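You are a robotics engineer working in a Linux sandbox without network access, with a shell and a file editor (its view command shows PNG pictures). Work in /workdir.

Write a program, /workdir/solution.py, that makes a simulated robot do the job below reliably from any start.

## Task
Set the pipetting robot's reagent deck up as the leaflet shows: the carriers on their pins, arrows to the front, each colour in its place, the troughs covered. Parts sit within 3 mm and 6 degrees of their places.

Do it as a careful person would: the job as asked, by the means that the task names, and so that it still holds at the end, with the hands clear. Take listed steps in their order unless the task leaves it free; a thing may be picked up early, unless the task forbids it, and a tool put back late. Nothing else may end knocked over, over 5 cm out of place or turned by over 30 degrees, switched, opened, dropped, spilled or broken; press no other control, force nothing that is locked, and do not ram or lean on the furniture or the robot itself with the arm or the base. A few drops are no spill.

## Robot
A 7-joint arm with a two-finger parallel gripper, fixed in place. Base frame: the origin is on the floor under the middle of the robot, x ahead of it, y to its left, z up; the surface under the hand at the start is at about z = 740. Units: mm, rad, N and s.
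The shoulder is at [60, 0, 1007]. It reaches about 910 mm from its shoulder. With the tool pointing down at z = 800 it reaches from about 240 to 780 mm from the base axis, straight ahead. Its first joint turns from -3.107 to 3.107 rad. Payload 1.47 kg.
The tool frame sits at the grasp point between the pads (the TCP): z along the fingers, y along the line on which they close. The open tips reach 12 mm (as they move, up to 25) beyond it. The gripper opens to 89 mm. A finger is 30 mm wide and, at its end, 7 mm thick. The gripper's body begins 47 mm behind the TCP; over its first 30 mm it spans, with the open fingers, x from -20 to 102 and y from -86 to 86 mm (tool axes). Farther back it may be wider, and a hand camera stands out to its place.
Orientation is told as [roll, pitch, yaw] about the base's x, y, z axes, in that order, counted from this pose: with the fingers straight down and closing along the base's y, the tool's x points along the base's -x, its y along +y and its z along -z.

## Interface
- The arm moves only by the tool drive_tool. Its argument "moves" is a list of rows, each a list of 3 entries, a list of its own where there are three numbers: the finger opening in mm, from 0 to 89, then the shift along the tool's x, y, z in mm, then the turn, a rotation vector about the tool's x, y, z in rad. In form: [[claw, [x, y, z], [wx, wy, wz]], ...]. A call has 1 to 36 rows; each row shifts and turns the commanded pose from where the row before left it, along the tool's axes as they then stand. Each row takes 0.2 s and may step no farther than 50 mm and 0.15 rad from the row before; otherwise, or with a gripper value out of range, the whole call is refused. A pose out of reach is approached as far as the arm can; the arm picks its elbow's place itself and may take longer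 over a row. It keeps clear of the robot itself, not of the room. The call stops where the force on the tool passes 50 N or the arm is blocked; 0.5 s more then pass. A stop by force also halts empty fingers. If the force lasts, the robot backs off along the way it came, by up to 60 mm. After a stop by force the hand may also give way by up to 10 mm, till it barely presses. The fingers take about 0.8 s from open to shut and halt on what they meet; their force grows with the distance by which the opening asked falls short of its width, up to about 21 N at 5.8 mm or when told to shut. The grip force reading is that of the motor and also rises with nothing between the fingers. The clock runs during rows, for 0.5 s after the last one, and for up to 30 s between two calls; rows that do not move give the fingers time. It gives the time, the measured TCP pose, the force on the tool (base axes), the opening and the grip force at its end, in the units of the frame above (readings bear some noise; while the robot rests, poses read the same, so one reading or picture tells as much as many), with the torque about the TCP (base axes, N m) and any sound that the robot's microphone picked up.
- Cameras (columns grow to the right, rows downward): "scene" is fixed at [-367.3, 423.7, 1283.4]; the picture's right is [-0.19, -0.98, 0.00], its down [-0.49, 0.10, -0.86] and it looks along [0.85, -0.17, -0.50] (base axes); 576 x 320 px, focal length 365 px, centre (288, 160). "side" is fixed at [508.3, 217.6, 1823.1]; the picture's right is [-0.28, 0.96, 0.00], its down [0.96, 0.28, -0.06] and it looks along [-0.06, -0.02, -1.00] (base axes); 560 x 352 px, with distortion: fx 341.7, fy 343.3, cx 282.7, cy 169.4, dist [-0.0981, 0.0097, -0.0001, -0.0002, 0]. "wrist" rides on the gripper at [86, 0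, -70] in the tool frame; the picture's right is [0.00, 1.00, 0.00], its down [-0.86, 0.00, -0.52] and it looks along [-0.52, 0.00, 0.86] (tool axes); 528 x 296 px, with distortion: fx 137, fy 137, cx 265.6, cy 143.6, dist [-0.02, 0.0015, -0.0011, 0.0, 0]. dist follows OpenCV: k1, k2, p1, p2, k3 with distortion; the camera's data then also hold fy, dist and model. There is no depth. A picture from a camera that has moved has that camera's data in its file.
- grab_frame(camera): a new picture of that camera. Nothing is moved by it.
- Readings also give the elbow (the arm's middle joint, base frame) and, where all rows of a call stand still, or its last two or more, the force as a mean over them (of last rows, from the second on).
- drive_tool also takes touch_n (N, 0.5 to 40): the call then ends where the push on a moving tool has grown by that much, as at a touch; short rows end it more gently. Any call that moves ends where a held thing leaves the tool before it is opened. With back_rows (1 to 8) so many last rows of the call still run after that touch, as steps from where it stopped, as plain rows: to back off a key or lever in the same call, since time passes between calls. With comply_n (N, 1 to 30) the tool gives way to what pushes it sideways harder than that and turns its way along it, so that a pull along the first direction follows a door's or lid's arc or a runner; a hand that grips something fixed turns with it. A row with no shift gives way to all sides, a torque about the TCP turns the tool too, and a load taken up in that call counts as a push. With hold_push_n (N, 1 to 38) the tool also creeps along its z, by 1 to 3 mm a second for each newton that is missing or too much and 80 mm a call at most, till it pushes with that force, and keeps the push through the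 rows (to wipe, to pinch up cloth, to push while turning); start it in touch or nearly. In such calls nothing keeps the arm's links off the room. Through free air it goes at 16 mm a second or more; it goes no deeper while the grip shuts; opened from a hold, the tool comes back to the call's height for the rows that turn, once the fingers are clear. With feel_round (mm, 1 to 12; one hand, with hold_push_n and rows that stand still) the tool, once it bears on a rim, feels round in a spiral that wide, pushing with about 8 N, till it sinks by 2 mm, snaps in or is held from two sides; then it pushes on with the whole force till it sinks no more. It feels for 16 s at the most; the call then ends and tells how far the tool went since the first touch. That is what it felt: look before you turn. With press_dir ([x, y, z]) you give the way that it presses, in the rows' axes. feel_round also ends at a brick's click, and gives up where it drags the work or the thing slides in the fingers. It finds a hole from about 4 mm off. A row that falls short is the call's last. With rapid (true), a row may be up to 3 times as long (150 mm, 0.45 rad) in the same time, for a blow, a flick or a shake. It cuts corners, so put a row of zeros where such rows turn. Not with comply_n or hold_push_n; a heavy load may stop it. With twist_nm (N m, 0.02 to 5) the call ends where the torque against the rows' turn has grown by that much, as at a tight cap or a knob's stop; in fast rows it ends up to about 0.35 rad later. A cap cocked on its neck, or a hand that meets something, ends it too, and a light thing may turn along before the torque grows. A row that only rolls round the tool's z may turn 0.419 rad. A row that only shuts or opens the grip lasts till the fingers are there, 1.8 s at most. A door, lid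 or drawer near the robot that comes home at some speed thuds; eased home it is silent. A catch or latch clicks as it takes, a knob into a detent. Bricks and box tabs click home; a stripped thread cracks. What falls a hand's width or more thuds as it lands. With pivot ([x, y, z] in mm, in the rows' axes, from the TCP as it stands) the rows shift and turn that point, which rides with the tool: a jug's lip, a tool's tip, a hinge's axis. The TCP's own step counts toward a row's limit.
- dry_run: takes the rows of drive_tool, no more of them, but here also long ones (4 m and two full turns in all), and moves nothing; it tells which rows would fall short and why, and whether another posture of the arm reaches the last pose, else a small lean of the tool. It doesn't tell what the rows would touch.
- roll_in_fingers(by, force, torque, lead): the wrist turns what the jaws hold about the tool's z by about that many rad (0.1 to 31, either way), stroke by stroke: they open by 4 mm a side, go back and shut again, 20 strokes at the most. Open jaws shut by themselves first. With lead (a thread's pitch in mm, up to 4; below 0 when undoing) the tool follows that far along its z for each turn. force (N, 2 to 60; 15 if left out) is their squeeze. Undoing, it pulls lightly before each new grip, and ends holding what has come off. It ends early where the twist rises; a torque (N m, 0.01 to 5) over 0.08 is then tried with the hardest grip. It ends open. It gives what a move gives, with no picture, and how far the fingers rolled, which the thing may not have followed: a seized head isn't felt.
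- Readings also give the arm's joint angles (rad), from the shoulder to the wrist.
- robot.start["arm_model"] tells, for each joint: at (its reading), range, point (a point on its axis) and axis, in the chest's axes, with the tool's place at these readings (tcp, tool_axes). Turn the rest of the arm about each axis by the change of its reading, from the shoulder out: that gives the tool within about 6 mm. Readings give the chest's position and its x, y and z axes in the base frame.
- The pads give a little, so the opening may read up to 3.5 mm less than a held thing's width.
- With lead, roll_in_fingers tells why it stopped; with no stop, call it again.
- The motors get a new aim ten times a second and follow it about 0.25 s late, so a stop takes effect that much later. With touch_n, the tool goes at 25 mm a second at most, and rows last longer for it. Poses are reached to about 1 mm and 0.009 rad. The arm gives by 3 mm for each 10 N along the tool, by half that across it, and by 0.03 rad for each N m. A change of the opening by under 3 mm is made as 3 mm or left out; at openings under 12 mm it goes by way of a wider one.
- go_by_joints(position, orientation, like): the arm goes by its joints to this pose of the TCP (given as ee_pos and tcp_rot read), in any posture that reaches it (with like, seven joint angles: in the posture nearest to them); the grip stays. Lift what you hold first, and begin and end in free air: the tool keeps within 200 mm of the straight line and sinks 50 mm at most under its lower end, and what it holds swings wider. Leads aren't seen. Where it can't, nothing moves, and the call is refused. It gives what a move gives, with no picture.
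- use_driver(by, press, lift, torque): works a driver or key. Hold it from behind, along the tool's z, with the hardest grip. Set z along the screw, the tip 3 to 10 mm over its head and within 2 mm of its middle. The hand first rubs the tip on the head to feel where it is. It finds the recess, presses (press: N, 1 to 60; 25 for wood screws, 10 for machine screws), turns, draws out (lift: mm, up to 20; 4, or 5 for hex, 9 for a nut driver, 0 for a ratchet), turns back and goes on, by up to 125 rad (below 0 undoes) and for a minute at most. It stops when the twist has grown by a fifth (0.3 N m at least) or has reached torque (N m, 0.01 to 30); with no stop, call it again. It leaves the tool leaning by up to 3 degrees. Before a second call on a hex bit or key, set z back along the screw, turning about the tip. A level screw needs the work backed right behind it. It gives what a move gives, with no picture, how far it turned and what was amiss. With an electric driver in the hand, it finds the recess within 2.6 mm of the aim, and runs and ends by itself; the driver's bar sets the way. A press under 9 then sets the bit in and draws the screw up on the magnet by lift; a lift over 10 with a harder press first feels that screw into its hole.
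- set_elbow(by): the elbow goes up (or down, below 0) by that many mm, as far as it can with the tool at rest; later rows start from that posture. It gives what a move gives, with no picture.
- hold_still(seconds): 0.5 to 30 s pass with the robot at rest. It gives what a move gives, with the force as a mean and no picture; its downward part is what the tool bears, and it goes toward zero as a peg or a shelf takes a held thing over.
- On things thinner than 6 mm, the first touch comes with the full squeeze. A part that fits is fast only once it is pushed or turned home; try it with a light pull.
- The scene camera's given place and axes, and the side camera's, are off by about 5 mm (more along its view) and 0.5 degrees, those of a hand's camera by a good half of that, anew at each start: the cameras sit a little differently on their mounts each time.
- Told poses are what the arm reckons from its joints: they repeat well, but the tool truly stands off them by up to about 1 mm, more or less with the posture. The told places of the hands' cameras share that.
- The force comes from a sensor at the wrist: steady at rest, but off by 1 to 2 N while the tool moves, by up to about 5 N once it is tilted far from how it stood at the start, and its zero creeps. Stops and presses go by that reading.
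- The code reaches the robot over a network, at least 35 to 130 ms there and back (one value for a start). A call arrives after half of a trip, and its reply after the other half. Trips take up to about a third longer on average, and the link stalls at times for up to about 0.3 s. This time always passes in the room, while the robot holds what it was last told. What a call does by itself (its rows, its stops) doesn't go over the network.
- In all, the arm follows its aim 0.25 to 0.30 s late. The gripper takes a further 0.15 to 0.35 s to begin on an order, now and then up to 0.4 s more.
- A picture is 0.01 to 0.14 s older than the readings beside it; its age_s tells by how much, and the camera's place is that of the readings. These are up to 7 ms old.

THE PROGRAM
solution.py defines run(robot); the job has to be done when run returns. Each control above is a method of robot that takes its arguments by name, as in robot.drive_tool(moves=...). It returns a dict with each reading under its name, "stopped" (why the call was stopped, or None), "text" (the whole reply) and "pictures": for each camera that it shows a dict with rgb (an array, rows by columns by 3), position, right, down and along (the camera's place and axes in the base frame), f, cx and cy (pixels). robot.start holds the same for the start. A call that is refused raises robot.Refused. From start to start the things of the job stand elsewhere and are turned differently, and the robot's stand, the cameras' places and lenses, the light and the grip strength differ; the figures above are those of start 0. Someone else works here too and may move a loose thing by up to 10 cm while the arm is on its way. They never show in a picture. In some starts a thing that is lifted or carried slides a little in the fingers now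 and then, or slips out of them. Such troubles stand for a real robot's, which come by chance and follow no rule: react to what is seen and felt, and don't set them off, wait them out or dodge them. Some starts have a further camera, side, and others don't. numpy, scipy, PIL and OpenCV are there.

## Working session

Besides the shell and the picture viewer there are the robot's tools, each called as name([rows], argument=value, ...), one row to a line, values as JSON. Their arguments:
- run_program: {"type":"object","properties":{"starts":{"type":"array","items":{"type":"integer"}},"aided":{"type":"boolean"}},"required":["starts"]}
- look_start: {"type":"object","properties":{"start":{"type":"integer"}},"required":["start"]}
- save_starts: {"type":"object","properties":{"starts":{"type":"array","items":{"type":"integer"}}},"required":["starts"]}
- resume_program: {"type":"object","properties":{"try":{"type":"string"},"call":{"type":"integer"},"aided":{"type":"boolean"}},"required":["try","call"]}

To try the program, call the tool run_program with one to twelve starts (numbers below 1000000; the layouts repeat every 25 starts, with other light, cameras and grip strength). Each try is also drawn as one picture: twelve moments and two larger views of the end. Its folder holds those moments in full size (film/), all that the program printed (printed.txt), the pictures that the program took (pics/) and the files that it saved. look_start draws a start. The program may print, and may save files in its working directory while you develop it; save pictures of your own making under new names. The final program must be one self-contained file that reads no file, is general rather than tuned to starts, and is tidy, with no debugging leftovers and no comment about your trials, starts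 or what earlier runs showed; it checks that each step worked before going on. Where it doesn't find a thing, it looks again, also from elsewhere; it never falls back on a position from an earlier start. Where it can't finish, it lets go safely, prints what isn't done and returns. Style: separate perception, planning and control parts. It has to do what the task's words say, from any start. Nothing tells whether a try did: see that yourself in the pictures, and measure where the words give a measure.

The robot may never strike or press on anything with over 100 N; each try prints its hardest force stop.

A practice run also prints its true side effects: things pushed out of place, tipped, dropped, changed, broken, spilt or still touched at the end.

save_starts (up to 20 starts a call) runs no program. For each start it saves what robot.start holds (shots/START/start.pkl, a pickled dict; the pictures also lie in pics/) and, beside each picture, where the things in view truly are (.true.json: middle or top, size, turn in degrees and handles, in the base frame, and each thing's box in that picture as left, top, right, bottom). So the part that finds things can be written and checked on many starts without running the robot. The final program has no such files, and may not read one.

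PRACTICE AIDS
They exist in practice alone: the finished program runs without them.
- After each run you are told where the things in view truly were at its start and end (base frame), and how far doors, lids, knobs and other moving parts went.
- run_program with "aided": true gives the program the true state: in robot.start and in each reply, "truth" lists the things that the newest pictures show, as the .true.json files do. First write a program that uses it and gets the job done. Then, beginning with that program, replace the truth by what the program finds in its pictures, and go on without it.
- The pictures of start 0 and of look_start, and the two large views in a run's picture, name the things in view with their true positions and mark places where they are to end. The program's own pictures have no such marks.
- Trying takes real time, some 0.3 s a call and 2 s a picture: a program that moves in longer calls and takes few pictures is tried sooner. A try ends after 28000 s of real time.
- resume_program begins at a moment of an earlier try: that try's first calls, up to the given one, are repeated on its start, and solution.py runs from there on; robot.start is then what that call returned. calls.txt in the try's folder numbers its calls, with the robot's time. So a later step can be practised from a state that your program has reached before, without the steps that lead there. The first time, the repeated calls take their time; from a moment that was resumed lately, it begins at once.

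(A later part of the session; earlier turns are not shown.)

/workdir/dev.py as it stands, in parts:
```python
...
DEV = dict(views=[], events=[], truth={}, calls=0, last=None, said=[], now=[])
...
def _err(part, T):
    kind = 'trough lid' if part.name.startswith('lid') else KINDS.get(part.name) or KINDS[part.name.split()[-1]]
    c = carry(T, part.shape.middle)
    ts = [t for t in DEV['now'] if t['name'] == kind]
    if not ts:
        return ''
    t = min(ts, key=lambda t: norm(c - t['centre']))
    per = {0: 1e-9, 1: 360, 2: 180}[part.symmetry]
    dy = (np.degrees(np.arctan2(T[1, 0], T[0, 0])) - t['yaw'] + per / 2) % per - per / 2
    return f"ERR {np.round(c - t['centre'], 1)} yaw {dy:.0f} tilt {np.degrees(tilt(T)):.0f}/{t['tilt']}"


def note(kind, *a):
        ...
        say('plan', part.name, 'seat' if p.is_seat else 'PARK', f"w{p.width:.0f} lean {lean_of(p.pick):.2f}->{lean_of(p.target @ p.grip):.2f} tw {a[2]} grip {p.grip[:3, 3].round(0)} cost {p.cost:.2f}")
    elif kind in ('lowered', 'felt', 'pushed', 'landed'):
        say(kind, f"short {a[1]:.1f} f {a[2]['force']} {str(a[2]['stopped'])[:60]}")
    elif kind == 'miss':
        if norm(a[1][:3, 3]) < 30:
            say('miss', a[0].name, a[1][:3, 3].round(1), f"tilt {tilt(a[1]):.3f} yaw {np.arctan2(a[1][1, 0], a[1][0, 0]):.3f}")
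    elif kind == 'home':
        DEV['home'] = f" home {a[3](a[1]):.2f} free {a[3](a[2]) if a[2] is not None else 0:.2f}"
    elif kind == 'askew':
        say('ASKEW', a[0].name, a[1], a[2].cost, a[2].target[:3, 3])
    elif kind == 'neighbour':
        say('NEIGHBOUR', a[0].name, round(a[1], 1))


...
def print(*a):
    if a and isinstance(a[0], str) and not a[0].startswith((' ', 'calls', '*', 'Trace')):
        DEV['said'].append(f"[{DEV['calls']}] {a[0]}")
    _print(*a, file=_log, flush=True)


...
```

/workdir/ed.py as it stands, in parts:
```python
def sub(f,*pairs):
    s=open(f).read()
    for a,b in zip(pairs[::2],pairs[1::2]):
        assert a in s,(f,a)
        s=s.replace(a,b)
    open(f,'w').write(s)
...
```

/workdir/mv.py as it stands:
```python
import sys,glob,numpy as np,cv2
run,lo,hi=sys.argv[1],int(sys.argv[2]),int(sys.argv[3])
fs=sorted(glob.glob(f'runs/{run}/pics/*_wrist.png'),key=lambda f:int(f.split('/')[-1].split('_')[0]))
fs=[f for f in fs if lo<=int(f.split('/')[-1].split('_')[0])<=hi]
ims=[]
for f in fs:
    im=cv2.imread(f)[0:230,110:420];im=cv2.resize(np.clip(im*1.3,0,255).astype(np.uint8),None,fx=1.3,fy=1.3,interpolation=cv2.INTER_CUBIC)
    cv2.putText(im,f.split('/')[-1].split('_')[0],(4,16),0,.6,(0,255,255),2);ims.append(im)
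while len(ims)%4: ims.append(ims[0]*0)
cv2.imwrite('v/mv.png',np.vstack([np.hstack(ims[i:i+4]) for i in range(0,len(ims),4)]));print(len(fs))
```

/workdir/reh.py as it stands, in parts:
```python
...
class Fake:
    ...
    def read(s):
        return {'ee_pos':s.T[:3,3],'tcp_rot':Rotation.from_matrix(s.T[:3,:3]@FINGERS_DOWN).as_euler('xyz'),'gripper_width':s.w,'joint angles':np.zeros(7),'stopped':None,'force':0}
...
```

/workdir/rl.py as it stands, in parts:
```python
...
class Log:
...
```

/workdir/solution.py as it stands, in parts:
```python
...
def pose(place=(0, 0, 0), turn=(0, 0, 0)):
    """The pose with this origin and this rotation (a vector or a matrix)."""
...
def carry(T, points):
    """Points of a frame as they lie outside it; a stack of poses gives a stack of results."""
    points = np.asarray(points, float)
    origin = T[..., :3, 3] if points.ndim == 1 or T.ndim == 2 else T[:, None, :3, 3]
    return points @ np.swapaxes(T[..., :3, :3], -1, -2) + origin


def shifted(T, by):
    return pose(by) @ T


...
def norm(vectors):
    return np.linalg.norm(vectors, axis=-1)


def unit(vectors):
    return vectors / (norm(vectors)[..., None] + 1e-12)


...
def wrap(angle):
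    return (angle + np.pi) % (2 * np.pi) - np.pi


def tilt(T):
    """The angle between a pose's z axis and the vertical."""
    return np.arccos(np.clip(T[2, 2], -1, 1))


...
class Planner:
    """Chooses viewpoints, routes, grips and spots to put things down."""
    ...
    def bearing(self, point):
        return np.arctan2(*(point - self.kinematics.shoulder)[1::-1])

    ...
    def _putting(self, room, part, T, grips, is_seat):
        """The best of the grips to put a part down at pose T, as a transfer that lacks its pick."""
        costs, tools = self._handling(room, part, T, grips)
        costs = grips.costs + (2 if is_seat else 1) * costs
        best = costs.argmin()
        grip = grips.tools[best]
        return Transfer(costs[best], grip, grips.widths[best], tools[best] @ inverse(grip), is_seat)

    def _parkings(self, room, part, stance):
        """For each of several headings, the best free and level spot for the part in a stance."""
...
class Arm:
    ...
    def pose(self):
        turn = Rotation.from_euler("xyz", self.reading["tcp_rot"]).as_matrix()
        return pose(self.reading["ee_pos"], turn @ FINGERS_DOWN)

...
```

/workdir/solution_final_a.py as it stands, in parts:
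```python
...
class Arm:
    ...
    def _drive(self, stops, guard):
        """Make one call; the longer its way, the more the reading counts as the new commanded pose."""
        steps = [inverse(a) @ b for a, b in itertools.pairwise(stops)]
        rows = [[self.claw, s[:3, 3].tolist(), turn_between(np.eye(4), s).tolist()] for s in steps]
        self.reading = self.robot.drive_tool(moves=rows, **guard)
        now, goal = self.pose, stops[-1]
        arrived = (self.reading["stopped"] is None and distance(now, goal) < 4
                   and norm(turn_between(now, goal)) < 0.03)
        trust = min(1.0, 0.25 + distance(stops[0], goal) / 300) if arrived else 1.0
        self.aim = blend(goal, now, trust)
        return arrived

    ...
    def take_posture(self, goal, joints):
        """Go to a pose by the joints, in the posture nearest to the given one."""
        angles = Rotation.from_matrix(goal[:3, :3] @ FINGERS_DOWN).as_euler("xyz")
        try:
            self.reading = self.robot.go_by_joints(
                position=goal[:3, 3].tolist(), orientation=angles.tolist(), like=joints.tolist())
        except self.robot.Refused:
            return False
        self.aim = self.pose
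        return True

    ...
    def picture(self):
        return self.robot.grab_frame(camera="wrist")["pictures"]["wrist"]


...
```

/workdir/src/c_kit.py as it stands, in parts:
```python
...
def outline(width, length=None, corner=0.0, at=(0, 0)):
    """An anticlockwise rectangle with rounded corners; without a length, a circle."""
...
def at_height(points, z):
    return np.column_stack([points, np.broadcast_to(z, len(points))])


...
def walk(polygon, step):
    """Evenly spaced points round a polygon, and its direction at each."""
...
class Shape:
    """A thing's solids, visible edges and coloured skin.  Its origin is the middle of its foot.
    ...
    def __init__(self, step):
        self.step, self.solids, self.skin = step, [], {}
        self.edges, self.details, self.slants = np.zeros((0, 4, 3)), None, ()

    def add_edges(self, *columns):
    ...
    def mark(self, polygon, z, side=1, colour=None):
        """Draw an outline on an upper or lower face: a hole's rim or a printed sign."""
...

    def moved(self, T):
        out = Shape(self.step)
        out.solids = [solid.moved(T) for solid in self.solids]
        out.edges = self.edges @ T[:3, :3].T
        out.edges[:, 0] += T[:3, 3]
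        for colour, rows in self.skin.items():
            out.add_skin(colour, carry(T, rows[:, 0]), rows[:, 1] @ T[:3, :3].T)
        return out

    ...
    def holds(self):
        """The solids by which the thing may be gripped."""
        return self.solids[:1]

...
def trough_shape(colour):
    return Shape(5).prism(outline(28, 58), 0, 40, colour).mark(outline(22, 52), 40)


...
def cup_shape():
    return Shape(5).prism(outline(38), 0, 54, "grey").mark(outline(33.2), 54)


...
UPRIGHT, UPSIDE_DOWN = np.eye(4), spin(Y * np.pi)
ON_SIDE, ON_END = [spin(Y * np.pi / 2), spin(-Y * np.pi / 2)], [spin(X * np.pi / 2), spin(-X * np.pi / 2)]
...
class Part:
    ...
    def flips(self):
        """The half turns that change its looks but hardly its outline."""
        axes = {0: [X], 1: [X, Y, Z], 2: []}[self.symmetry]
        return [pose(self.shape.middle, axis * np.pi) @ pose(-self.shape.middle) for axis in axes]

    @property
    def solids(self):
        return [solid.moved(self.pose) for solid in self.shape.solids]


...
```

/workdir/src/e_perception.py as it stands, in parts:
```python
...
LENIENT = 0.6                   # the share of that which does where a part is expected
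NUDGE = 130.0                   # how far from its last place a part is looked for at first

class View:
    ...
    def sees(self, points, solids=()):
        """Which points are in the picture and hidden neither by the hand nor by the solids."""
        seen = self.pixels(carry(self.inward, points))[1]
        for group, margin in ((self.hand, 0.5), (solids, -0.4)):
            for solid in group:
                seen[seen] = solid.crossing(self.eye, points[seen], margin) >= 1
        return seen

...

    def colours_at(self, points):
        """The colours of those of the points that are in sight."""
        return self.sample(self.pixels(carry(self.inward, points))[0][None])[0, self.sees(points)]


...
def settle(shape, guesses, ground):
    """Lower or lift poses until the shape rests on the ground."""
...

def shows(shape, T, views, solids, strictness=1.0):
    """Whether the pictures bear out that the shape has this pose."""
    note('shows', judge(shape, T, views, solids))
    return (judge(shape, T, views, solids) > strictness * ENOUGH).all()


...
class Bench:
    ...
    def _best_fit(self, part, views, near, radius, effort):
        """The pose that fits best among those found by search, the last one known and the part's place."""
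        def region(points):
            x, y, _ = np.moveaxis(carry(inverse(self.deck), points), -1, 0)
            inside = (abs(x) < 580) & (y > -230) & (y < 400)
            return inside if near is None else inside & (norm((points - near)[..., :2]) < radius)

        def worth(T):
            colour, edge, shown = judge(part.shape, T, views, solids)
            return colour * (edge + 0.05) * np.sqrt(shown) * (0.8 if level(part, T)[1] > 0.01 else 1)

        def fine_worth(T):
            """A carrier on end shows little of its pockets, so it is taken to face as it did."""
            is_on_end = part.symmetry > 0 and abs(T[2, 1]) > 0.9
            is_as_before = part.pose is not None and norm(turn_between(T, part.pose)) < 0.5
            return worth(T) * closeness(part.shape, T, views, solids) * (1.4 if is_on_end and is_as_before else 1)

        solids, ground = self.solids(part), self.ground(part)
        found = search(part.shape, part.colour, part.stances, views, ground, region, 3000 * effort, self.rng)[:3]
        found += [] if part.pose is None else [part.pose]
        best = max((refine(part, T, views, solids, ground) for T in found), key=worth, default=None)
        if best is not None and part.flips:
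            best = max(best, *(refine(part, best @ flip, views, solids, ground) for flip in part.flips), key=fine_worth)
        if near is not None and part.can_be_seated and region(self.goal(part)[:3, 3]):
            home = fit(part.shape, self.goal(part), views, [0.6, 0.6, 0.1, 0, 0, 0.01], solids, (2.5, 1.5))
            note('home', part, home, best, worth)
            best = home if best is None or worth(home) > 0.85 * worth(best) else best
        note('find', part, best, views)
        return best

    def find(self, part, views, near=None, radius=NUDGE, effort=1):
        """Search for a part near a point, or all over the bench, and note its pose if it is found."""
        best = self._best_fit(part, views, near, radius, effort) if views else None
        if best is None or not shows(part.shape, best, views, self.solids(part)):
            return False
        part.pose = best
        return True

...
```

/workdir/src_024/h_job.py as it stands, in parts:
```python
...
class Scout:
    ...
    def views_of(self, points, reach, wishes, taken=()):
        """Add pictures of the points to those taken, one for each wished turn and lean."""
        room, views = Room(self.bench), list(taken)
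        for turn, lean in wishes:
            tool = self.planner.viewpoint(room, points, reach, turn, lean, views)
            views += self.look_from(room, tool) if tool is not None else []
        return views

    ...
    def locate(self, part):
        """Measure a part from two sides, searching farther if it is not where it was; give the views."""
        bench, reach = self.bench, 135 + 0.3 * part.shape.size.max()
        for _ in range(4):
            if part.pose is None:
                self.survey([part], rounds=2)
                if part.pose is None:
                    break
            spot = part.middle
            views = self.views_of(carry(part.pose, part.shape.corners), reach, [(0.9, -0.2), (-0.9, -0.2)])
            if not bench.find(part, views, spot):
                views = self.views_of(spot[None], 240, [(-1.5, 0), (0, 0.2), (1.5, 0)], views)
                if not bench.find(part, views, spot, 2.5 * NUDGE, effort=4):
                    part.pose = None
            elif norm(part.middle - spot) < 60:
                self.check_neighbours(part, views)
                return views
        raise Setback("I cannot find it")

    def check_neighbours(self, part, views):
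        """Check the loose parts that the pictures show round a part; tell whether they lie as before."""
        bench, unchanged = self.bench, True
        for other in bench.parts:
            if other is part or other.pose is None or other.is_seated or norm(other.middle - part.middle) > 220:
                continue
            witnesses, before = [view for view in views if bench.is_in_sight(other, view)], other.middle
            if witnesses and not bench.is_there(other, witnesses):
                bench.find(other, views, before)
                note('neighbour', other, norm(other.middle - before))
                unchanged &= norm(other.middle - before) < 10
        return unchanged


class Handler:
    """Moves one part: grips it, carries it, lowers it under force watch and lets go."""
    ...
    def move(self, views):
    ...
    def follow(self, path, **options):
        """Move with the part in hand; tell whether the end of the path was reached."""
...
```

View /workdir/v/mv.png

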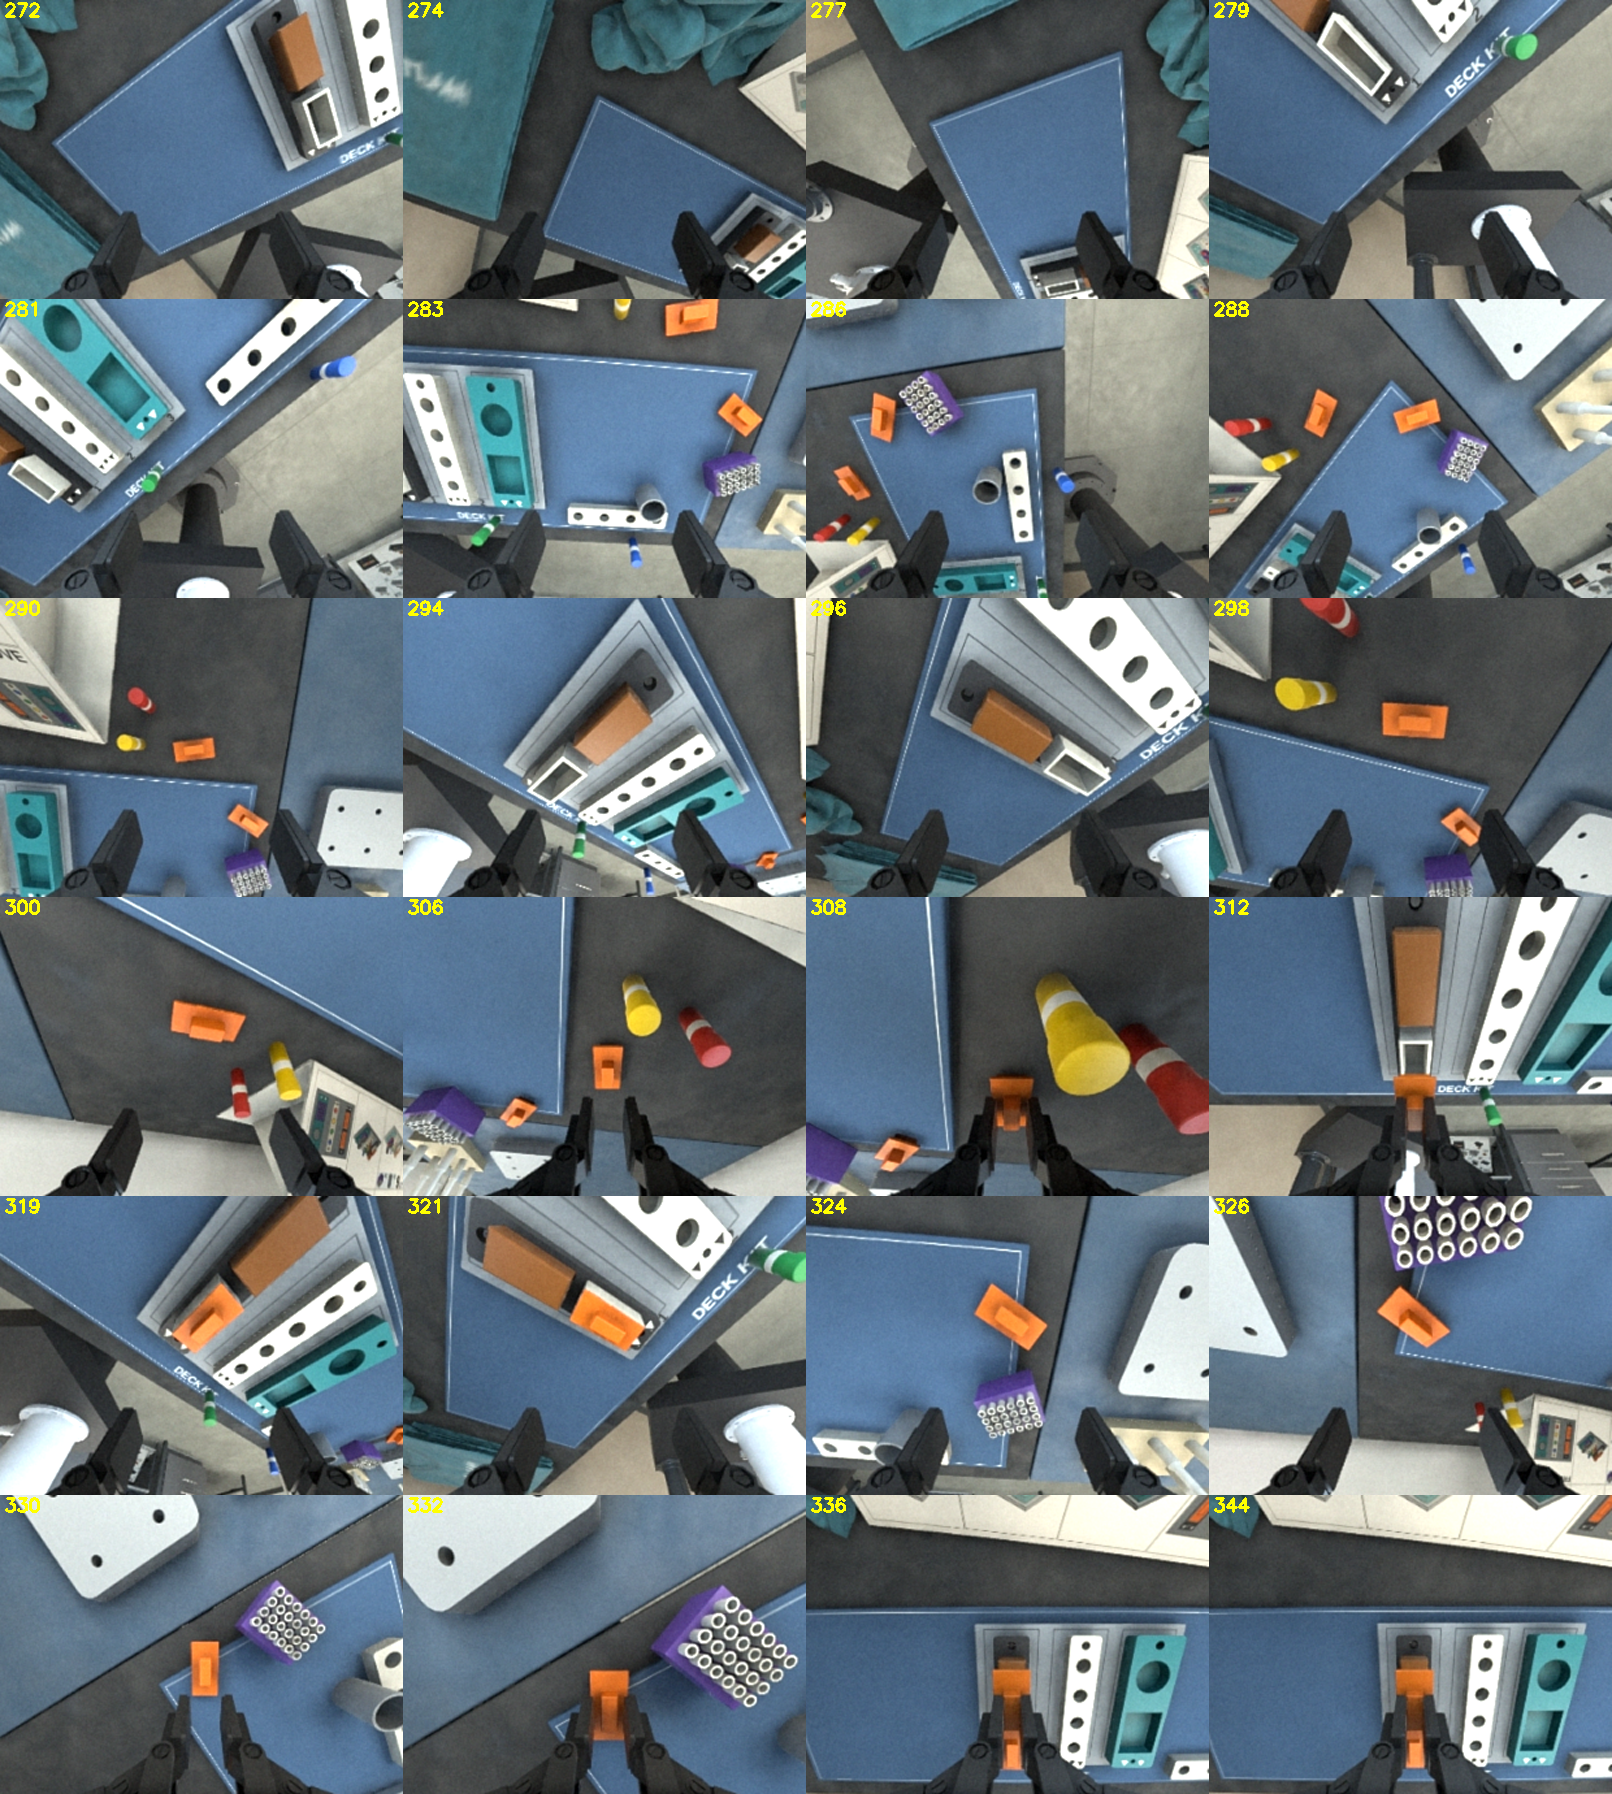

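```bash
cd /workdir && python3 mv.py 028_start10015 180 272; sed -n 186,270p runs/028_start10015/calls.txt | tr '\n' ';' | sed 's/drive_tool/d/g; s/grab_frame/G/g; s/go_by_joints/J/g'
```

```text
22
186 470.0 s d;187 471.8 s d;188 473.3 s d;189 475.1 s d;190 477.9 s d;191 479.2 s J;192 479.2 s G;193 485.0 s d;194 485.1 s G;195 501.4 s d;196 503.0 s d;197 505.0 s d;198 505.0 s G;199 508.8 s d;200 508.9 s G;201 511.1 s d;202 512.8 s d;203 519.9 s d;204 519.9 s G;205 523.9 s d;206 525.3 s d;207 526.9 s d;208 528.7 s d;209 530.3 s d;210 532.1 s d;211 536.5 s d;212 536.5 s G;213 542.3 s d;214 542.3 s G;215 545.3 s d;216 547.2 s d;217 551.2 s d;218 551.3 s G;219 555.0 s d;220 555.1 s G;221 556.7 s d;222 558.5 s d;223 561.1 s d;224 561.2 s G;225 564.8 s d;226 566.0 s d;227 567.4 s d;228 572.2 s d;229 573.8 s d;230 575.3 s d;231 576.8 s d;232 578.6 s d;233 581.6 s d;234 581.6 s G;235 585.0 s d;236 585.0 s G;237 588.4 s d;238 588.5 s G;239 595.0 s d;240 595.1 s G;241 598.0 s d;242 598.1 s G;243 601.5 s d;244 601.5 s G;245 606.1 s d;246 607.7 s J;247 607.7 s G;248 611.1 s d;249 611.1 s G;250 614.7 s d;251 614.7 s G;252 640.9 s d;253 642.5 s J;254 642.5 s G;255 646.6 s d;256 646.7 s G;257 654.1 s d;258 654.1 s G;259 660.1 s d;260 660.2 s G;261 664.5 s d;262 666.5 s d;263 674.3 s d;264 676.7 s d;265 676.7 s G;266 680.6 s d;267 680.7 s G;268 682.4 s d;269 684.1 s d;270 689.2 s d;
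```

View /workdir/v/mv.png

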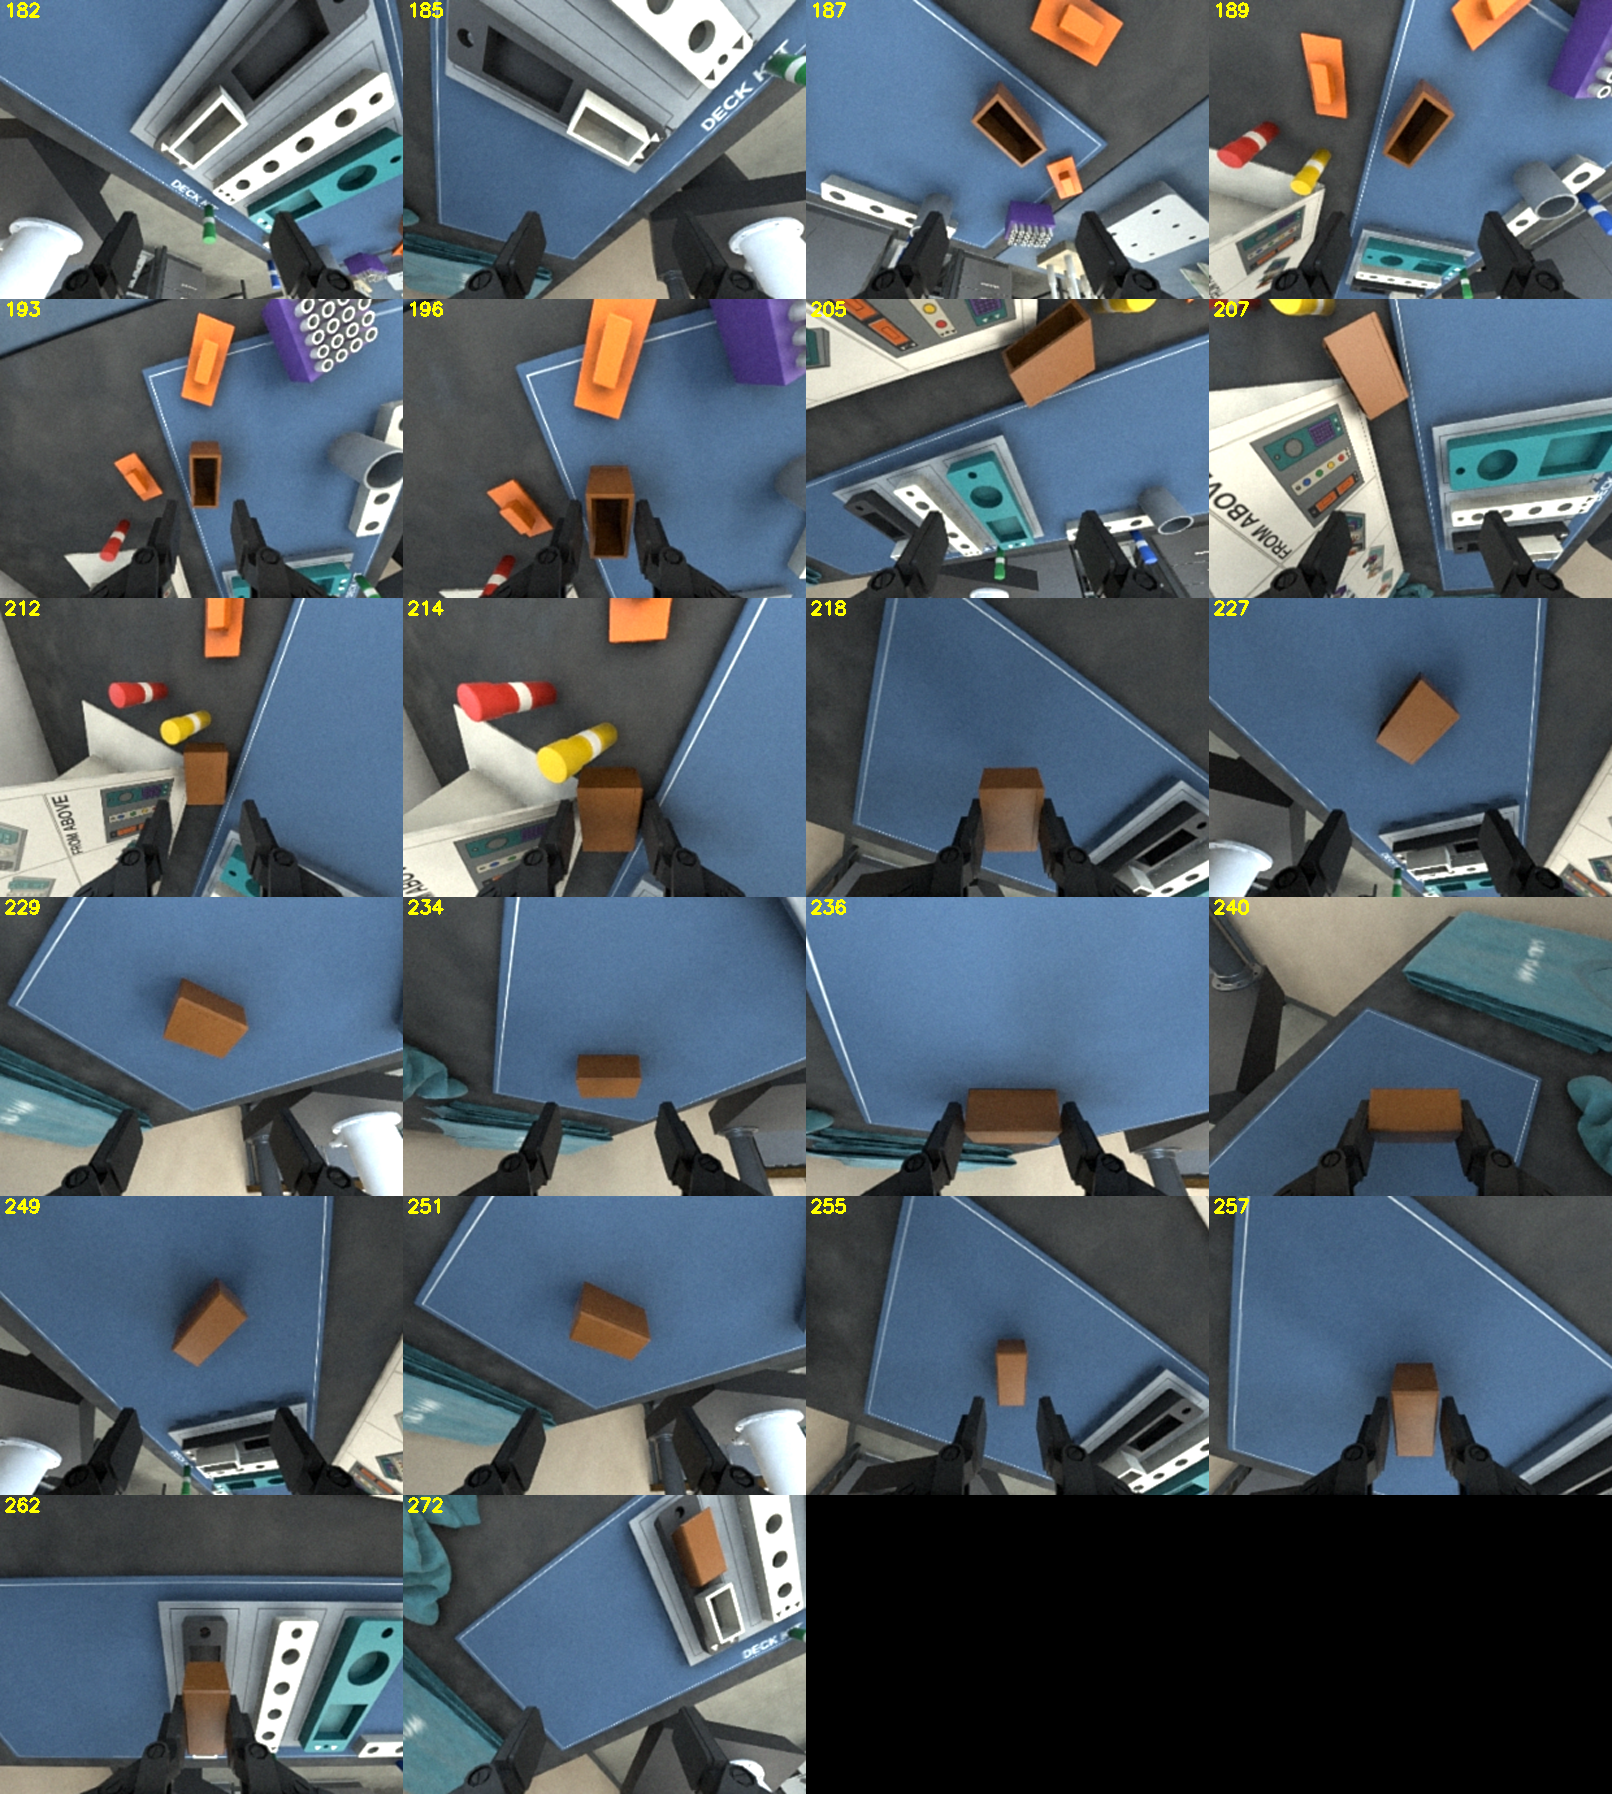

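```bash
cd /workdir && cp -r src src_029 && cat rl.py && python3 - <<'E'
from ed import *
sub('src/c_kit.py','''        self.edges, self.details, self.slants = np.zeros((0, 4, 3)), None, ()
''','''        self.edges, self.details, self.mouth, self.slants = np.zeros((0, 4, 3)), None, None, ()
''','''    def moved(self, T):
        out = Shape(self.step)
''','''    def hollow(self, inner, rim, z):
        """Open the top face: the mouth's outline, and the line that runs round on the middle of its rim."""
        self.mouth = at_height(walk(rim, 3)[0], z)
        return self.mark(inner, z)

    def moved(self, T):
        out = Shape(self.step)
''','.mark(outline(22, 52), 40)','.hollow(outline(22, 52), outline(25, 55), 40)',
'.mark(outline(33.2), 54)','.hollow(outline(33.2), outline(35.6), 54)',
'''        axes = {0: [X], 1: [X, Y, Z], 2: []}[self.symmetry]
        return [pose(self.shape.middle, axis * np.pi) @ pose(-self.shape.middle) for axis in axes]
''','''        middle = self.shape.holds[0].frame[:3, 3]
        return [pose(middle, axis * np.pi) @ pose(-middle) for axis in ((X, Y, Z) if self.symmetry == 1 else [X])]
''')
sub('src/e_perception.py','''def shows(shape''','''def hollowness(shape, T, views, solids):
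    """How surely the pictures show a mouth where a pose has it: above zero for shade within a lighter rim,
    below zero for a plain face, and zero if that face is out of sight.
    """
    total = 0.0
    for view in views:
        slant = unit(view.eye - carry(T, shape.mouth[0])) @ T[:3, 2]
        rim = view.colours_at(carry(T, shape.mouth), solids)
        within = view.colours_at(carry(T, np.vstack([shape.mouth * [k, k, 1] for k in (0.2, 0.45, 0.7)])), solids)
        if slant > 0.3 and min(len(rim), len(within) / 3) > 0.6 * len(shape.mouth):
            shade = np.log(np.median(rim.sum(1)) / np.percentile(within.sum(1), 20))
            note('shade', slant, norm(view.eye - T[:3, 3]), shade)
            total += np.clip(shade - SHADE, -SHADE, SHADE) * slant / norm(view.eye - T[:3, 3]) ** 2
    return total


def shows(shape''','''    def colours_at(self, points):''','''    def colours_at(self, points, solids=()):''','[0, self.sees(points)]','[0, self.sees(points, solids)]',
'''NUDGE = 130.0 ''','''SHADE = 0.2                     # by how much the logarithm of the brightness drops within a mouth, at least
NUDGE = 130.0 ''',
'''        if best is not None and part.flips:
''','''        if best is not None:
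''','''        note('find', part, best, views)
''','''        if best is not None and part.shape.mouth is not None:
            best = max(best, best @ part.flips[0], key=lambda T: hollowness(part.shape, T, views, solids))
        note('find', part, best, views)
''')
sub('src/h_job.py','''            elif norm(part.middle - spot) < 60:
''','''            elif norm(part.middle - spot) < 60:
                if abs(part.pose[2, 2]) < 0.3:
                    views = self.end_views(part, reach, views)
                    bench.find(part, views, part.middle)
''','''    def check_neighbours(self''','''    def end_views(self, part, reach, taken):
        """Add pictures of a lying part's top and foot, which tell the one from the other."""
        turn = np.arctan2(part.pose[1, 2], part.pose[0, 2]) - self.planner.bearing(part.middle)
        wishes = [(wrap(turn), -0.5), (wrap(turn + np.pi), -0.5)]
        return self.views_of(carry(part.pose, part.shape.corners), reach, wishes, taken)

    def check_neighbours(self''')
E
cat > tum.py <<'E'

# ------------------------------------------- dev only: lay parts over first, to practise the recovery
E0, S0, DOWN = ON_END[0], ON_SIDE[0], UPSIDE_DOWN
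PLANS = PLANS_HERE
_set_in, _dest, _inspect = set_in, Planner._destination, inspect
FORCE = []
def _forced(self, room, part, grips, may_seat):
    if not FORCE:
        return _dest(self, room, part, grips, may_seat)
    plans = [self._putting(room, part, spot, grips, False) for spot in self._parkings(room, part, FORCE[0])]
    return min((p for p in plans if np.isfinite(p.cost)), key=lambda p: p.cost, default=None)
Planner._destination = _forced
def set_in(scout, part):
    mine = DEV.setdefault('plans', dict(PLANS[int(DEV['scout'].arm.robot.start['ee_pos'][1] * 10) % len(PLANS)]))
    DEV.setdefault('wanted', set(mine))
    if part.bearer is not None and part.name not in DEV['wanted'] and not any(p.bearer is part and p.name in DEV['wanted'] for p in scout.bench.parts):
        return
    stances = mine.pop(part.name, [])
    for stance in stances:
        try:
            views = scout.locate(part)
            FORCE.append(stance)
            h = Handler(scout, part, False)
            print('  TUMBLE', part.name, stance[2, :3], h.plan is not None)
            if h.plan is not None:
                h.move(views)
        except Setback as e:
            print('  TUMBLE setback', e)
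        FORCE.clear()
    if stances and part.pose is not None:
        print('  TUMBLED', part.name, 'up', part.pose[2, :3], 'z', part.pose[:3, 2])
        part.pose = settle(part.shape, pose(part.middle + [15, -10, 0] - part.shape.middle)[None], scout.bench.floor)[0]
        DEV['tall'] = part
        scout.arm.follow([shifted(scout.arm.aim, 60 * Z)])
    _set_in(scout, part)
def inspect(scout):
    _inspect(scout)
    print('INSPECT', [p.name for p in scout.bench.parts if p.is_seated])
    for p in scout.bench.parts:
        p.is_seated = True
E
cat > tb.sh <<'E'
#!/bin/bash
# tb.sh "PLANS expr"
cd /workdir; (cat dev.py; python3 -c "import sys;print(open('tum.py').read().replace('PLANS_HERE',sys.argv[1]))" "$1") > /tmp/ds.py; ./build.sh /tmp/ds.py; python3 -c "import ast;ast.parse(open('solution.py').read())"
E
chmod +x tb.sh
python3 - <<'E'
from ed import *
sub('dev.py',"""    elif kind == 'askew':""","""    elif kind == 'shade':
        DEV['home'] = DEV.get('home', '') + f" sh{a[2]:.2f}@{a[0]:.1f}"
    elif kind == 'askew':""","tilt {np.degrees(tilt(T)):.0f}/{t['tilt']}","tilt {np.degrees(tilt(T)):.0f}/{t['tilt']}{' z' + str(T[:3, 2].round(1)) if tilt(T) > 1 else ''}")
E
./tb.sh "[{'white trough':[S0],'brown trough':[E0,DOWN],'used tip cup':[E0],'tip rack':[S0]}]"; ./build.sh lib
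cat > q30.py <<'E'
from rl import *
import glob
res={}
for d in sorted(glob.glob('runs/02[0-5]_*/log.pkl')):
    name=d.split('/')[1]
    try: L=Log(name)
    except Exception as e: continue
    for e in L.d['events']:
        p=L.b.parts[e['part']]
        if p.shape.mouth is None or e['T'] is None or e['kind'] not in('find',) or e.get('shows',(0,0))[1]<.3: continue
        for q,T in zip(L.b.parts,e['poses']): q.pose=T
        out=[];lib.note=lambda k,*a: out.append(a)
        hollowness(p.shape,e['T'],[L.view(i) for i in e['views']],L.b.solids(p))
        res.setdefault(p.name,[]).extend(out)
for k,v in res.items():
    v=np.array(v)
    for lo,hi in((0,200),(200,280),(280,999)):
        for s0,s1 in((.3,.6),(.6,1.1)):
            m=(v[:,1]>lo)&(v[:,1]<hi)&(v[:,0]>s0)&(v[:,0]<s1)
            if m.any(): print(k,lo,hi,s0,m.sum(),np.percentile(v[m,2],[0,2,10,50,90]).round(2))
E
OMP_NUM_THREADS=1 python3 q30.py
```

```text
"""helpers for run logs"""
from ds import *
import lib,sys,time
np.set_printoptions(precision=2,suppress=True,linewidth=170)
class Log:
    def __init__(s,name):
        s.d=pickle.load(open(glob.glob(f'runs/{name}*/log.pkl')[0],'rb'));s.b=b=Bench()
        b._lay_deck(s.d['deck']);b.leaflet,b.mount,b.white=s.d['leaflet'],s.d['mount'],s.d['white'];s.ev=s.d['events']
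    def view(s,i):
        e=s.d['log'][i];return s.b.view(e['pic'],e['T'],e['w'])
    def truth(s,i): return s.d['log'][i]['truth']
    def at(s,e):
        for p,T,k in zip(s.b.parts,e['poses'],e['seated']): p.pose,p.is_seated=T,k
        return s.b.parts[e['part']],[s.view(i) for i in e['views']]
    def event(s,kind,v): return [e for e in s.ev if e['kind']==kind and v in e['views']]
def crop(view,items,centre,half=40,s=6):
    im=overlay(view,items,s);u=view.pixels(carry(view.inward,centre))[0];x,y=((u+.5)*s).astype(int)
    im=cv2.copyMakeBorder(im,*[half*s]*4,cv2.BORDER_CONSTANT);return im[y:y+2*half*s,x:x+2*half*s]
white trough 0 200 0.6 60 [0.93 0.96 1.02 1.16 1.42]
white trough 200 280 0.3 3 [0.82 0.86 1.   1.71 1.73]
white trough 200 280 0.6 35 [0.99 1.02 1.04 1.16 1.39]
white trough 280 999 0.3 37 [0.51 0.51 0.62 0.83 1.2 ]
white trough 280 999 0.6 51 [0.52 0.53 0.66 1.07 1.41]
brown trough 0 200 0.6 67 [1.4  1.41 1.48 1.78 2.2 ]
brown trough 200 280 0.6 23 [1.32 1.32 1.42 1.82 2.06]
brown trough 280 999 0.3 30 [1.28 1.29 1.33 1.87 2.15]
brown trough 280 999 0.6 49 [1.22 1.27 1.39 1.73 2.48]
used tip cup 0 200 0.3 2 [1.27 1.27 1.27 1.29 1.31]
used tip cup 0 200 0.6 58 [1.19 1.3  1.42 1.8  2.09]
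used tip cup 200 280 0.3 17 [1.41 1.44 1.52 1.6  2.19]
used tip cup 200 280 0.6 27 [1.35 1.37 1.51 2.06 2.47]
used tip cup 280 999 0.3 33 [0.31 0.32 0.33 0.66 1.16]
used tip cup 280 999 0.6 37 [0.96 1.02 1.07 1.35 1.73]
```

run_program(starts=[410,416], aided=true)

```text
start 410: the program ran to its end; ended at 917 s after 364 calls; force stops 0; side effects: none; picture: runs/030_start410/film.png
truly, at the start (base frame, mm): deck plate middle [385.0, 286.0, 761.0], turned -45.0 degrees; trough carrier middle [130.0, 567.0, 758.0], turned -51.0 degrees; vial carrier middle [182.0, 489.0, 758.0], turned -45.0 degrees; tip carrier middle [245.0, 426.0, 758.0], turned -45.0 degrees; reagent trough middle [552.0, 231.0, 768.0], turned -51.0 degrees; trough lid middle [716.0, 54.0, 759.0], turned -3.0 degrees; reagent trough middle [601.0, 170.0, 768.0], turned -45.0 degrees; trough lid middle [495.0, 144.0, 759.0], turned -150.0 degrees; dye vial middle [606.0, -47.0, 777.0], turned -23.0 degrees; dye vial middle [548.0, -76.0, 777.0], turned -91.0 degrees; dye vial middle [571.0, 79.0, 777.0], turned 153.0 degrees; dye vial middle [493.0, -67.0, 769.0], turned -59.0 degrees; pipette tip rack middle [739.0, 208.0, 763.0], turned -104.0 degrees; used tip cup middle [634.0, 18.0, 775.0], turned 141.0 degrees; draining peg middle [687.0, -176.0, 793.0], turned -45.0 degrees; draining peg middle [721.0, -142.0, 793.0], turned -45.0 degrees
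truly, at the end (base frame, mm): deck plate middle [385.0, 286.0, 761.0], turned -45.0 degrees; trough carrier middle [327.0, 345.0, 773.0], turned -45.0 degrees; vial carrier middle [386.0, 287.0, 773.0], turned -45.0 degrees; tip carrier middle [444.0, 229.0, 773.0], turned -45.0 degrees; reagent trough middle [303.0, 321.0, 788.0], turned 135.0 degrees; trough lid middle [716.0, 54.0, 759.0], turned -3.0 degrees; reagent trough middle [353.0, 370.0, 788.0], turned -45.0 degrees; trough lid middle [495.0, 144.0, 759.0], turned -150.0 degrees; dye vial middle [606.0, -47.0, 777.0], turned -23.0 degrees; dye vial middle [548.0, -76.0, 777.0], turned -91.0 degrees; dye vial middle [571.0, 79.0, 777.0], turned 153.0 degrees; dye vial middle [493.0, -67.0, 769.0], turned -59.0 degrees; pipette tip rack middle [420.0, 205.0, 791.0], turned 135.0 degrees; used tip cup middle [473.0, 257.0, 795.0], turned -121.0 degrees; deck kit board middle [375.0, 276.0, 752.0], turned -45.0 degrees; deck leaflet middle [574.0, 502.0, 873.0], turned -48.0 degrees
[273] tip rack: it is not between the fingers; [290] tip rack: it is not between the fingers; [363] INSPECT; [364] The deck is set up.
rss 638 calls 364 pics 118 cpu 205 sim 916.9 j3 -0.49 0.68

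start 416: the program ran to its end; ended at 906 s after 367 calls; force stops 0; side effects: none; picture: runs/030_start416/film.png
truly, at the start (base frame, mm): deck plate middle [491.0, 251.0, 761.0], turned -45.0 degrees; trough carrier middle [233.0, 509.0, 758.0], turned -45.0 degrees; vial carrier middle [289.0, 454.0, 758.0], turned -45.0 degrees; tip carrier middle [351.0, 391.0, 758.0], turned -45.0 degrees; reagent trough middle [665.0, 177.0, 768.0], turned -45.0 degrees; trough lid middle [658.0, 46.0, 759.0], turned -176.0 degrees; reagent trough middle [707.0, 134.0, 768.0], turned -45.0 degrees; trough lid middle [724.0, -110.0, 757.0], turned -88.0 degrees; dye vial middle [433.0, 63.0, 769.0], turned -134.0 degrees; dye vial middle [885.0, 115.0, 769.0], turned -79.0 degrees; dye vial middle [626.0, -93.0, 777.0], turned -2.0 degrees; dye vial middle [675.0, -30.0, 777.0], turned -30.0 degrees; pipette tip rack middle [764.0, -53.0, 771.0], turned 48.0 degrees; used tip cup middle [855.0, 7.0, 771.0], turned -117.0 degrees; deck kit board middle [481.0, 240.0, 752.0], turned -45.0 degrees; deck leaflet middle [686.0, 460.0, 873.0], turned -36.0 degrees
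truly, at the end (base frame, mm): deck plate middle [491.0, 251.0, 761.0], turned -45.0 degrees; trough carrier middle [434.0, 309.0, 773.0], turned -45.0 degrees; vial carrier middle [491.0, 252.0, 773.0], turned -45.0 degrees; tip carrier middle [550.0, 193.0, 773.0], turned -45.0 degrees; reagent trough middle [410.0, 285.0, 788.0], turned -45.0 degrees; trough lid middle [658.0, 46.0, 759.0], turned -176.0 degrees; reagent trough middle [458.0, 335.0, 788.0], turned -45.0 degrees; trough lid middle [724.0, -110.0, 757.0], turned -88.0 degrees; dye vial middle [433.0, 63.0, 769.0], turned -134.0 degrees; dye vial middle [885.0, 115.0, 769.0], turned -79.0 degrees; dye vial middle [627.0, -93.0, 777.0], turned -2.0 degrees; dye vial middle [675.0, -30.0, 777.0], turned -30.0 degrees; pipette tip rack middle [526.0, 169.0, 791.0], turned 135.0 degrees; used tip cup middle [579.0, 221.0, 795.0], turned -108.0 degrees; deck kit board middle [481.0, 240.0, 752.0], turned -45.0 degrees; deck leaflet middle [686.0, 460.0, 873.0], turned -36.0 degrees
[67] vial carrier: things have moved; [111] trough carrier: it slipped out of the fingers; [280] used tip cup: it is not between the fingers; [366] INSPECT; [367] The deck is set up.
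rss 622 calls 367 pics 114 cpu 180 sim 905.8 j3 -0.81 0.93
```

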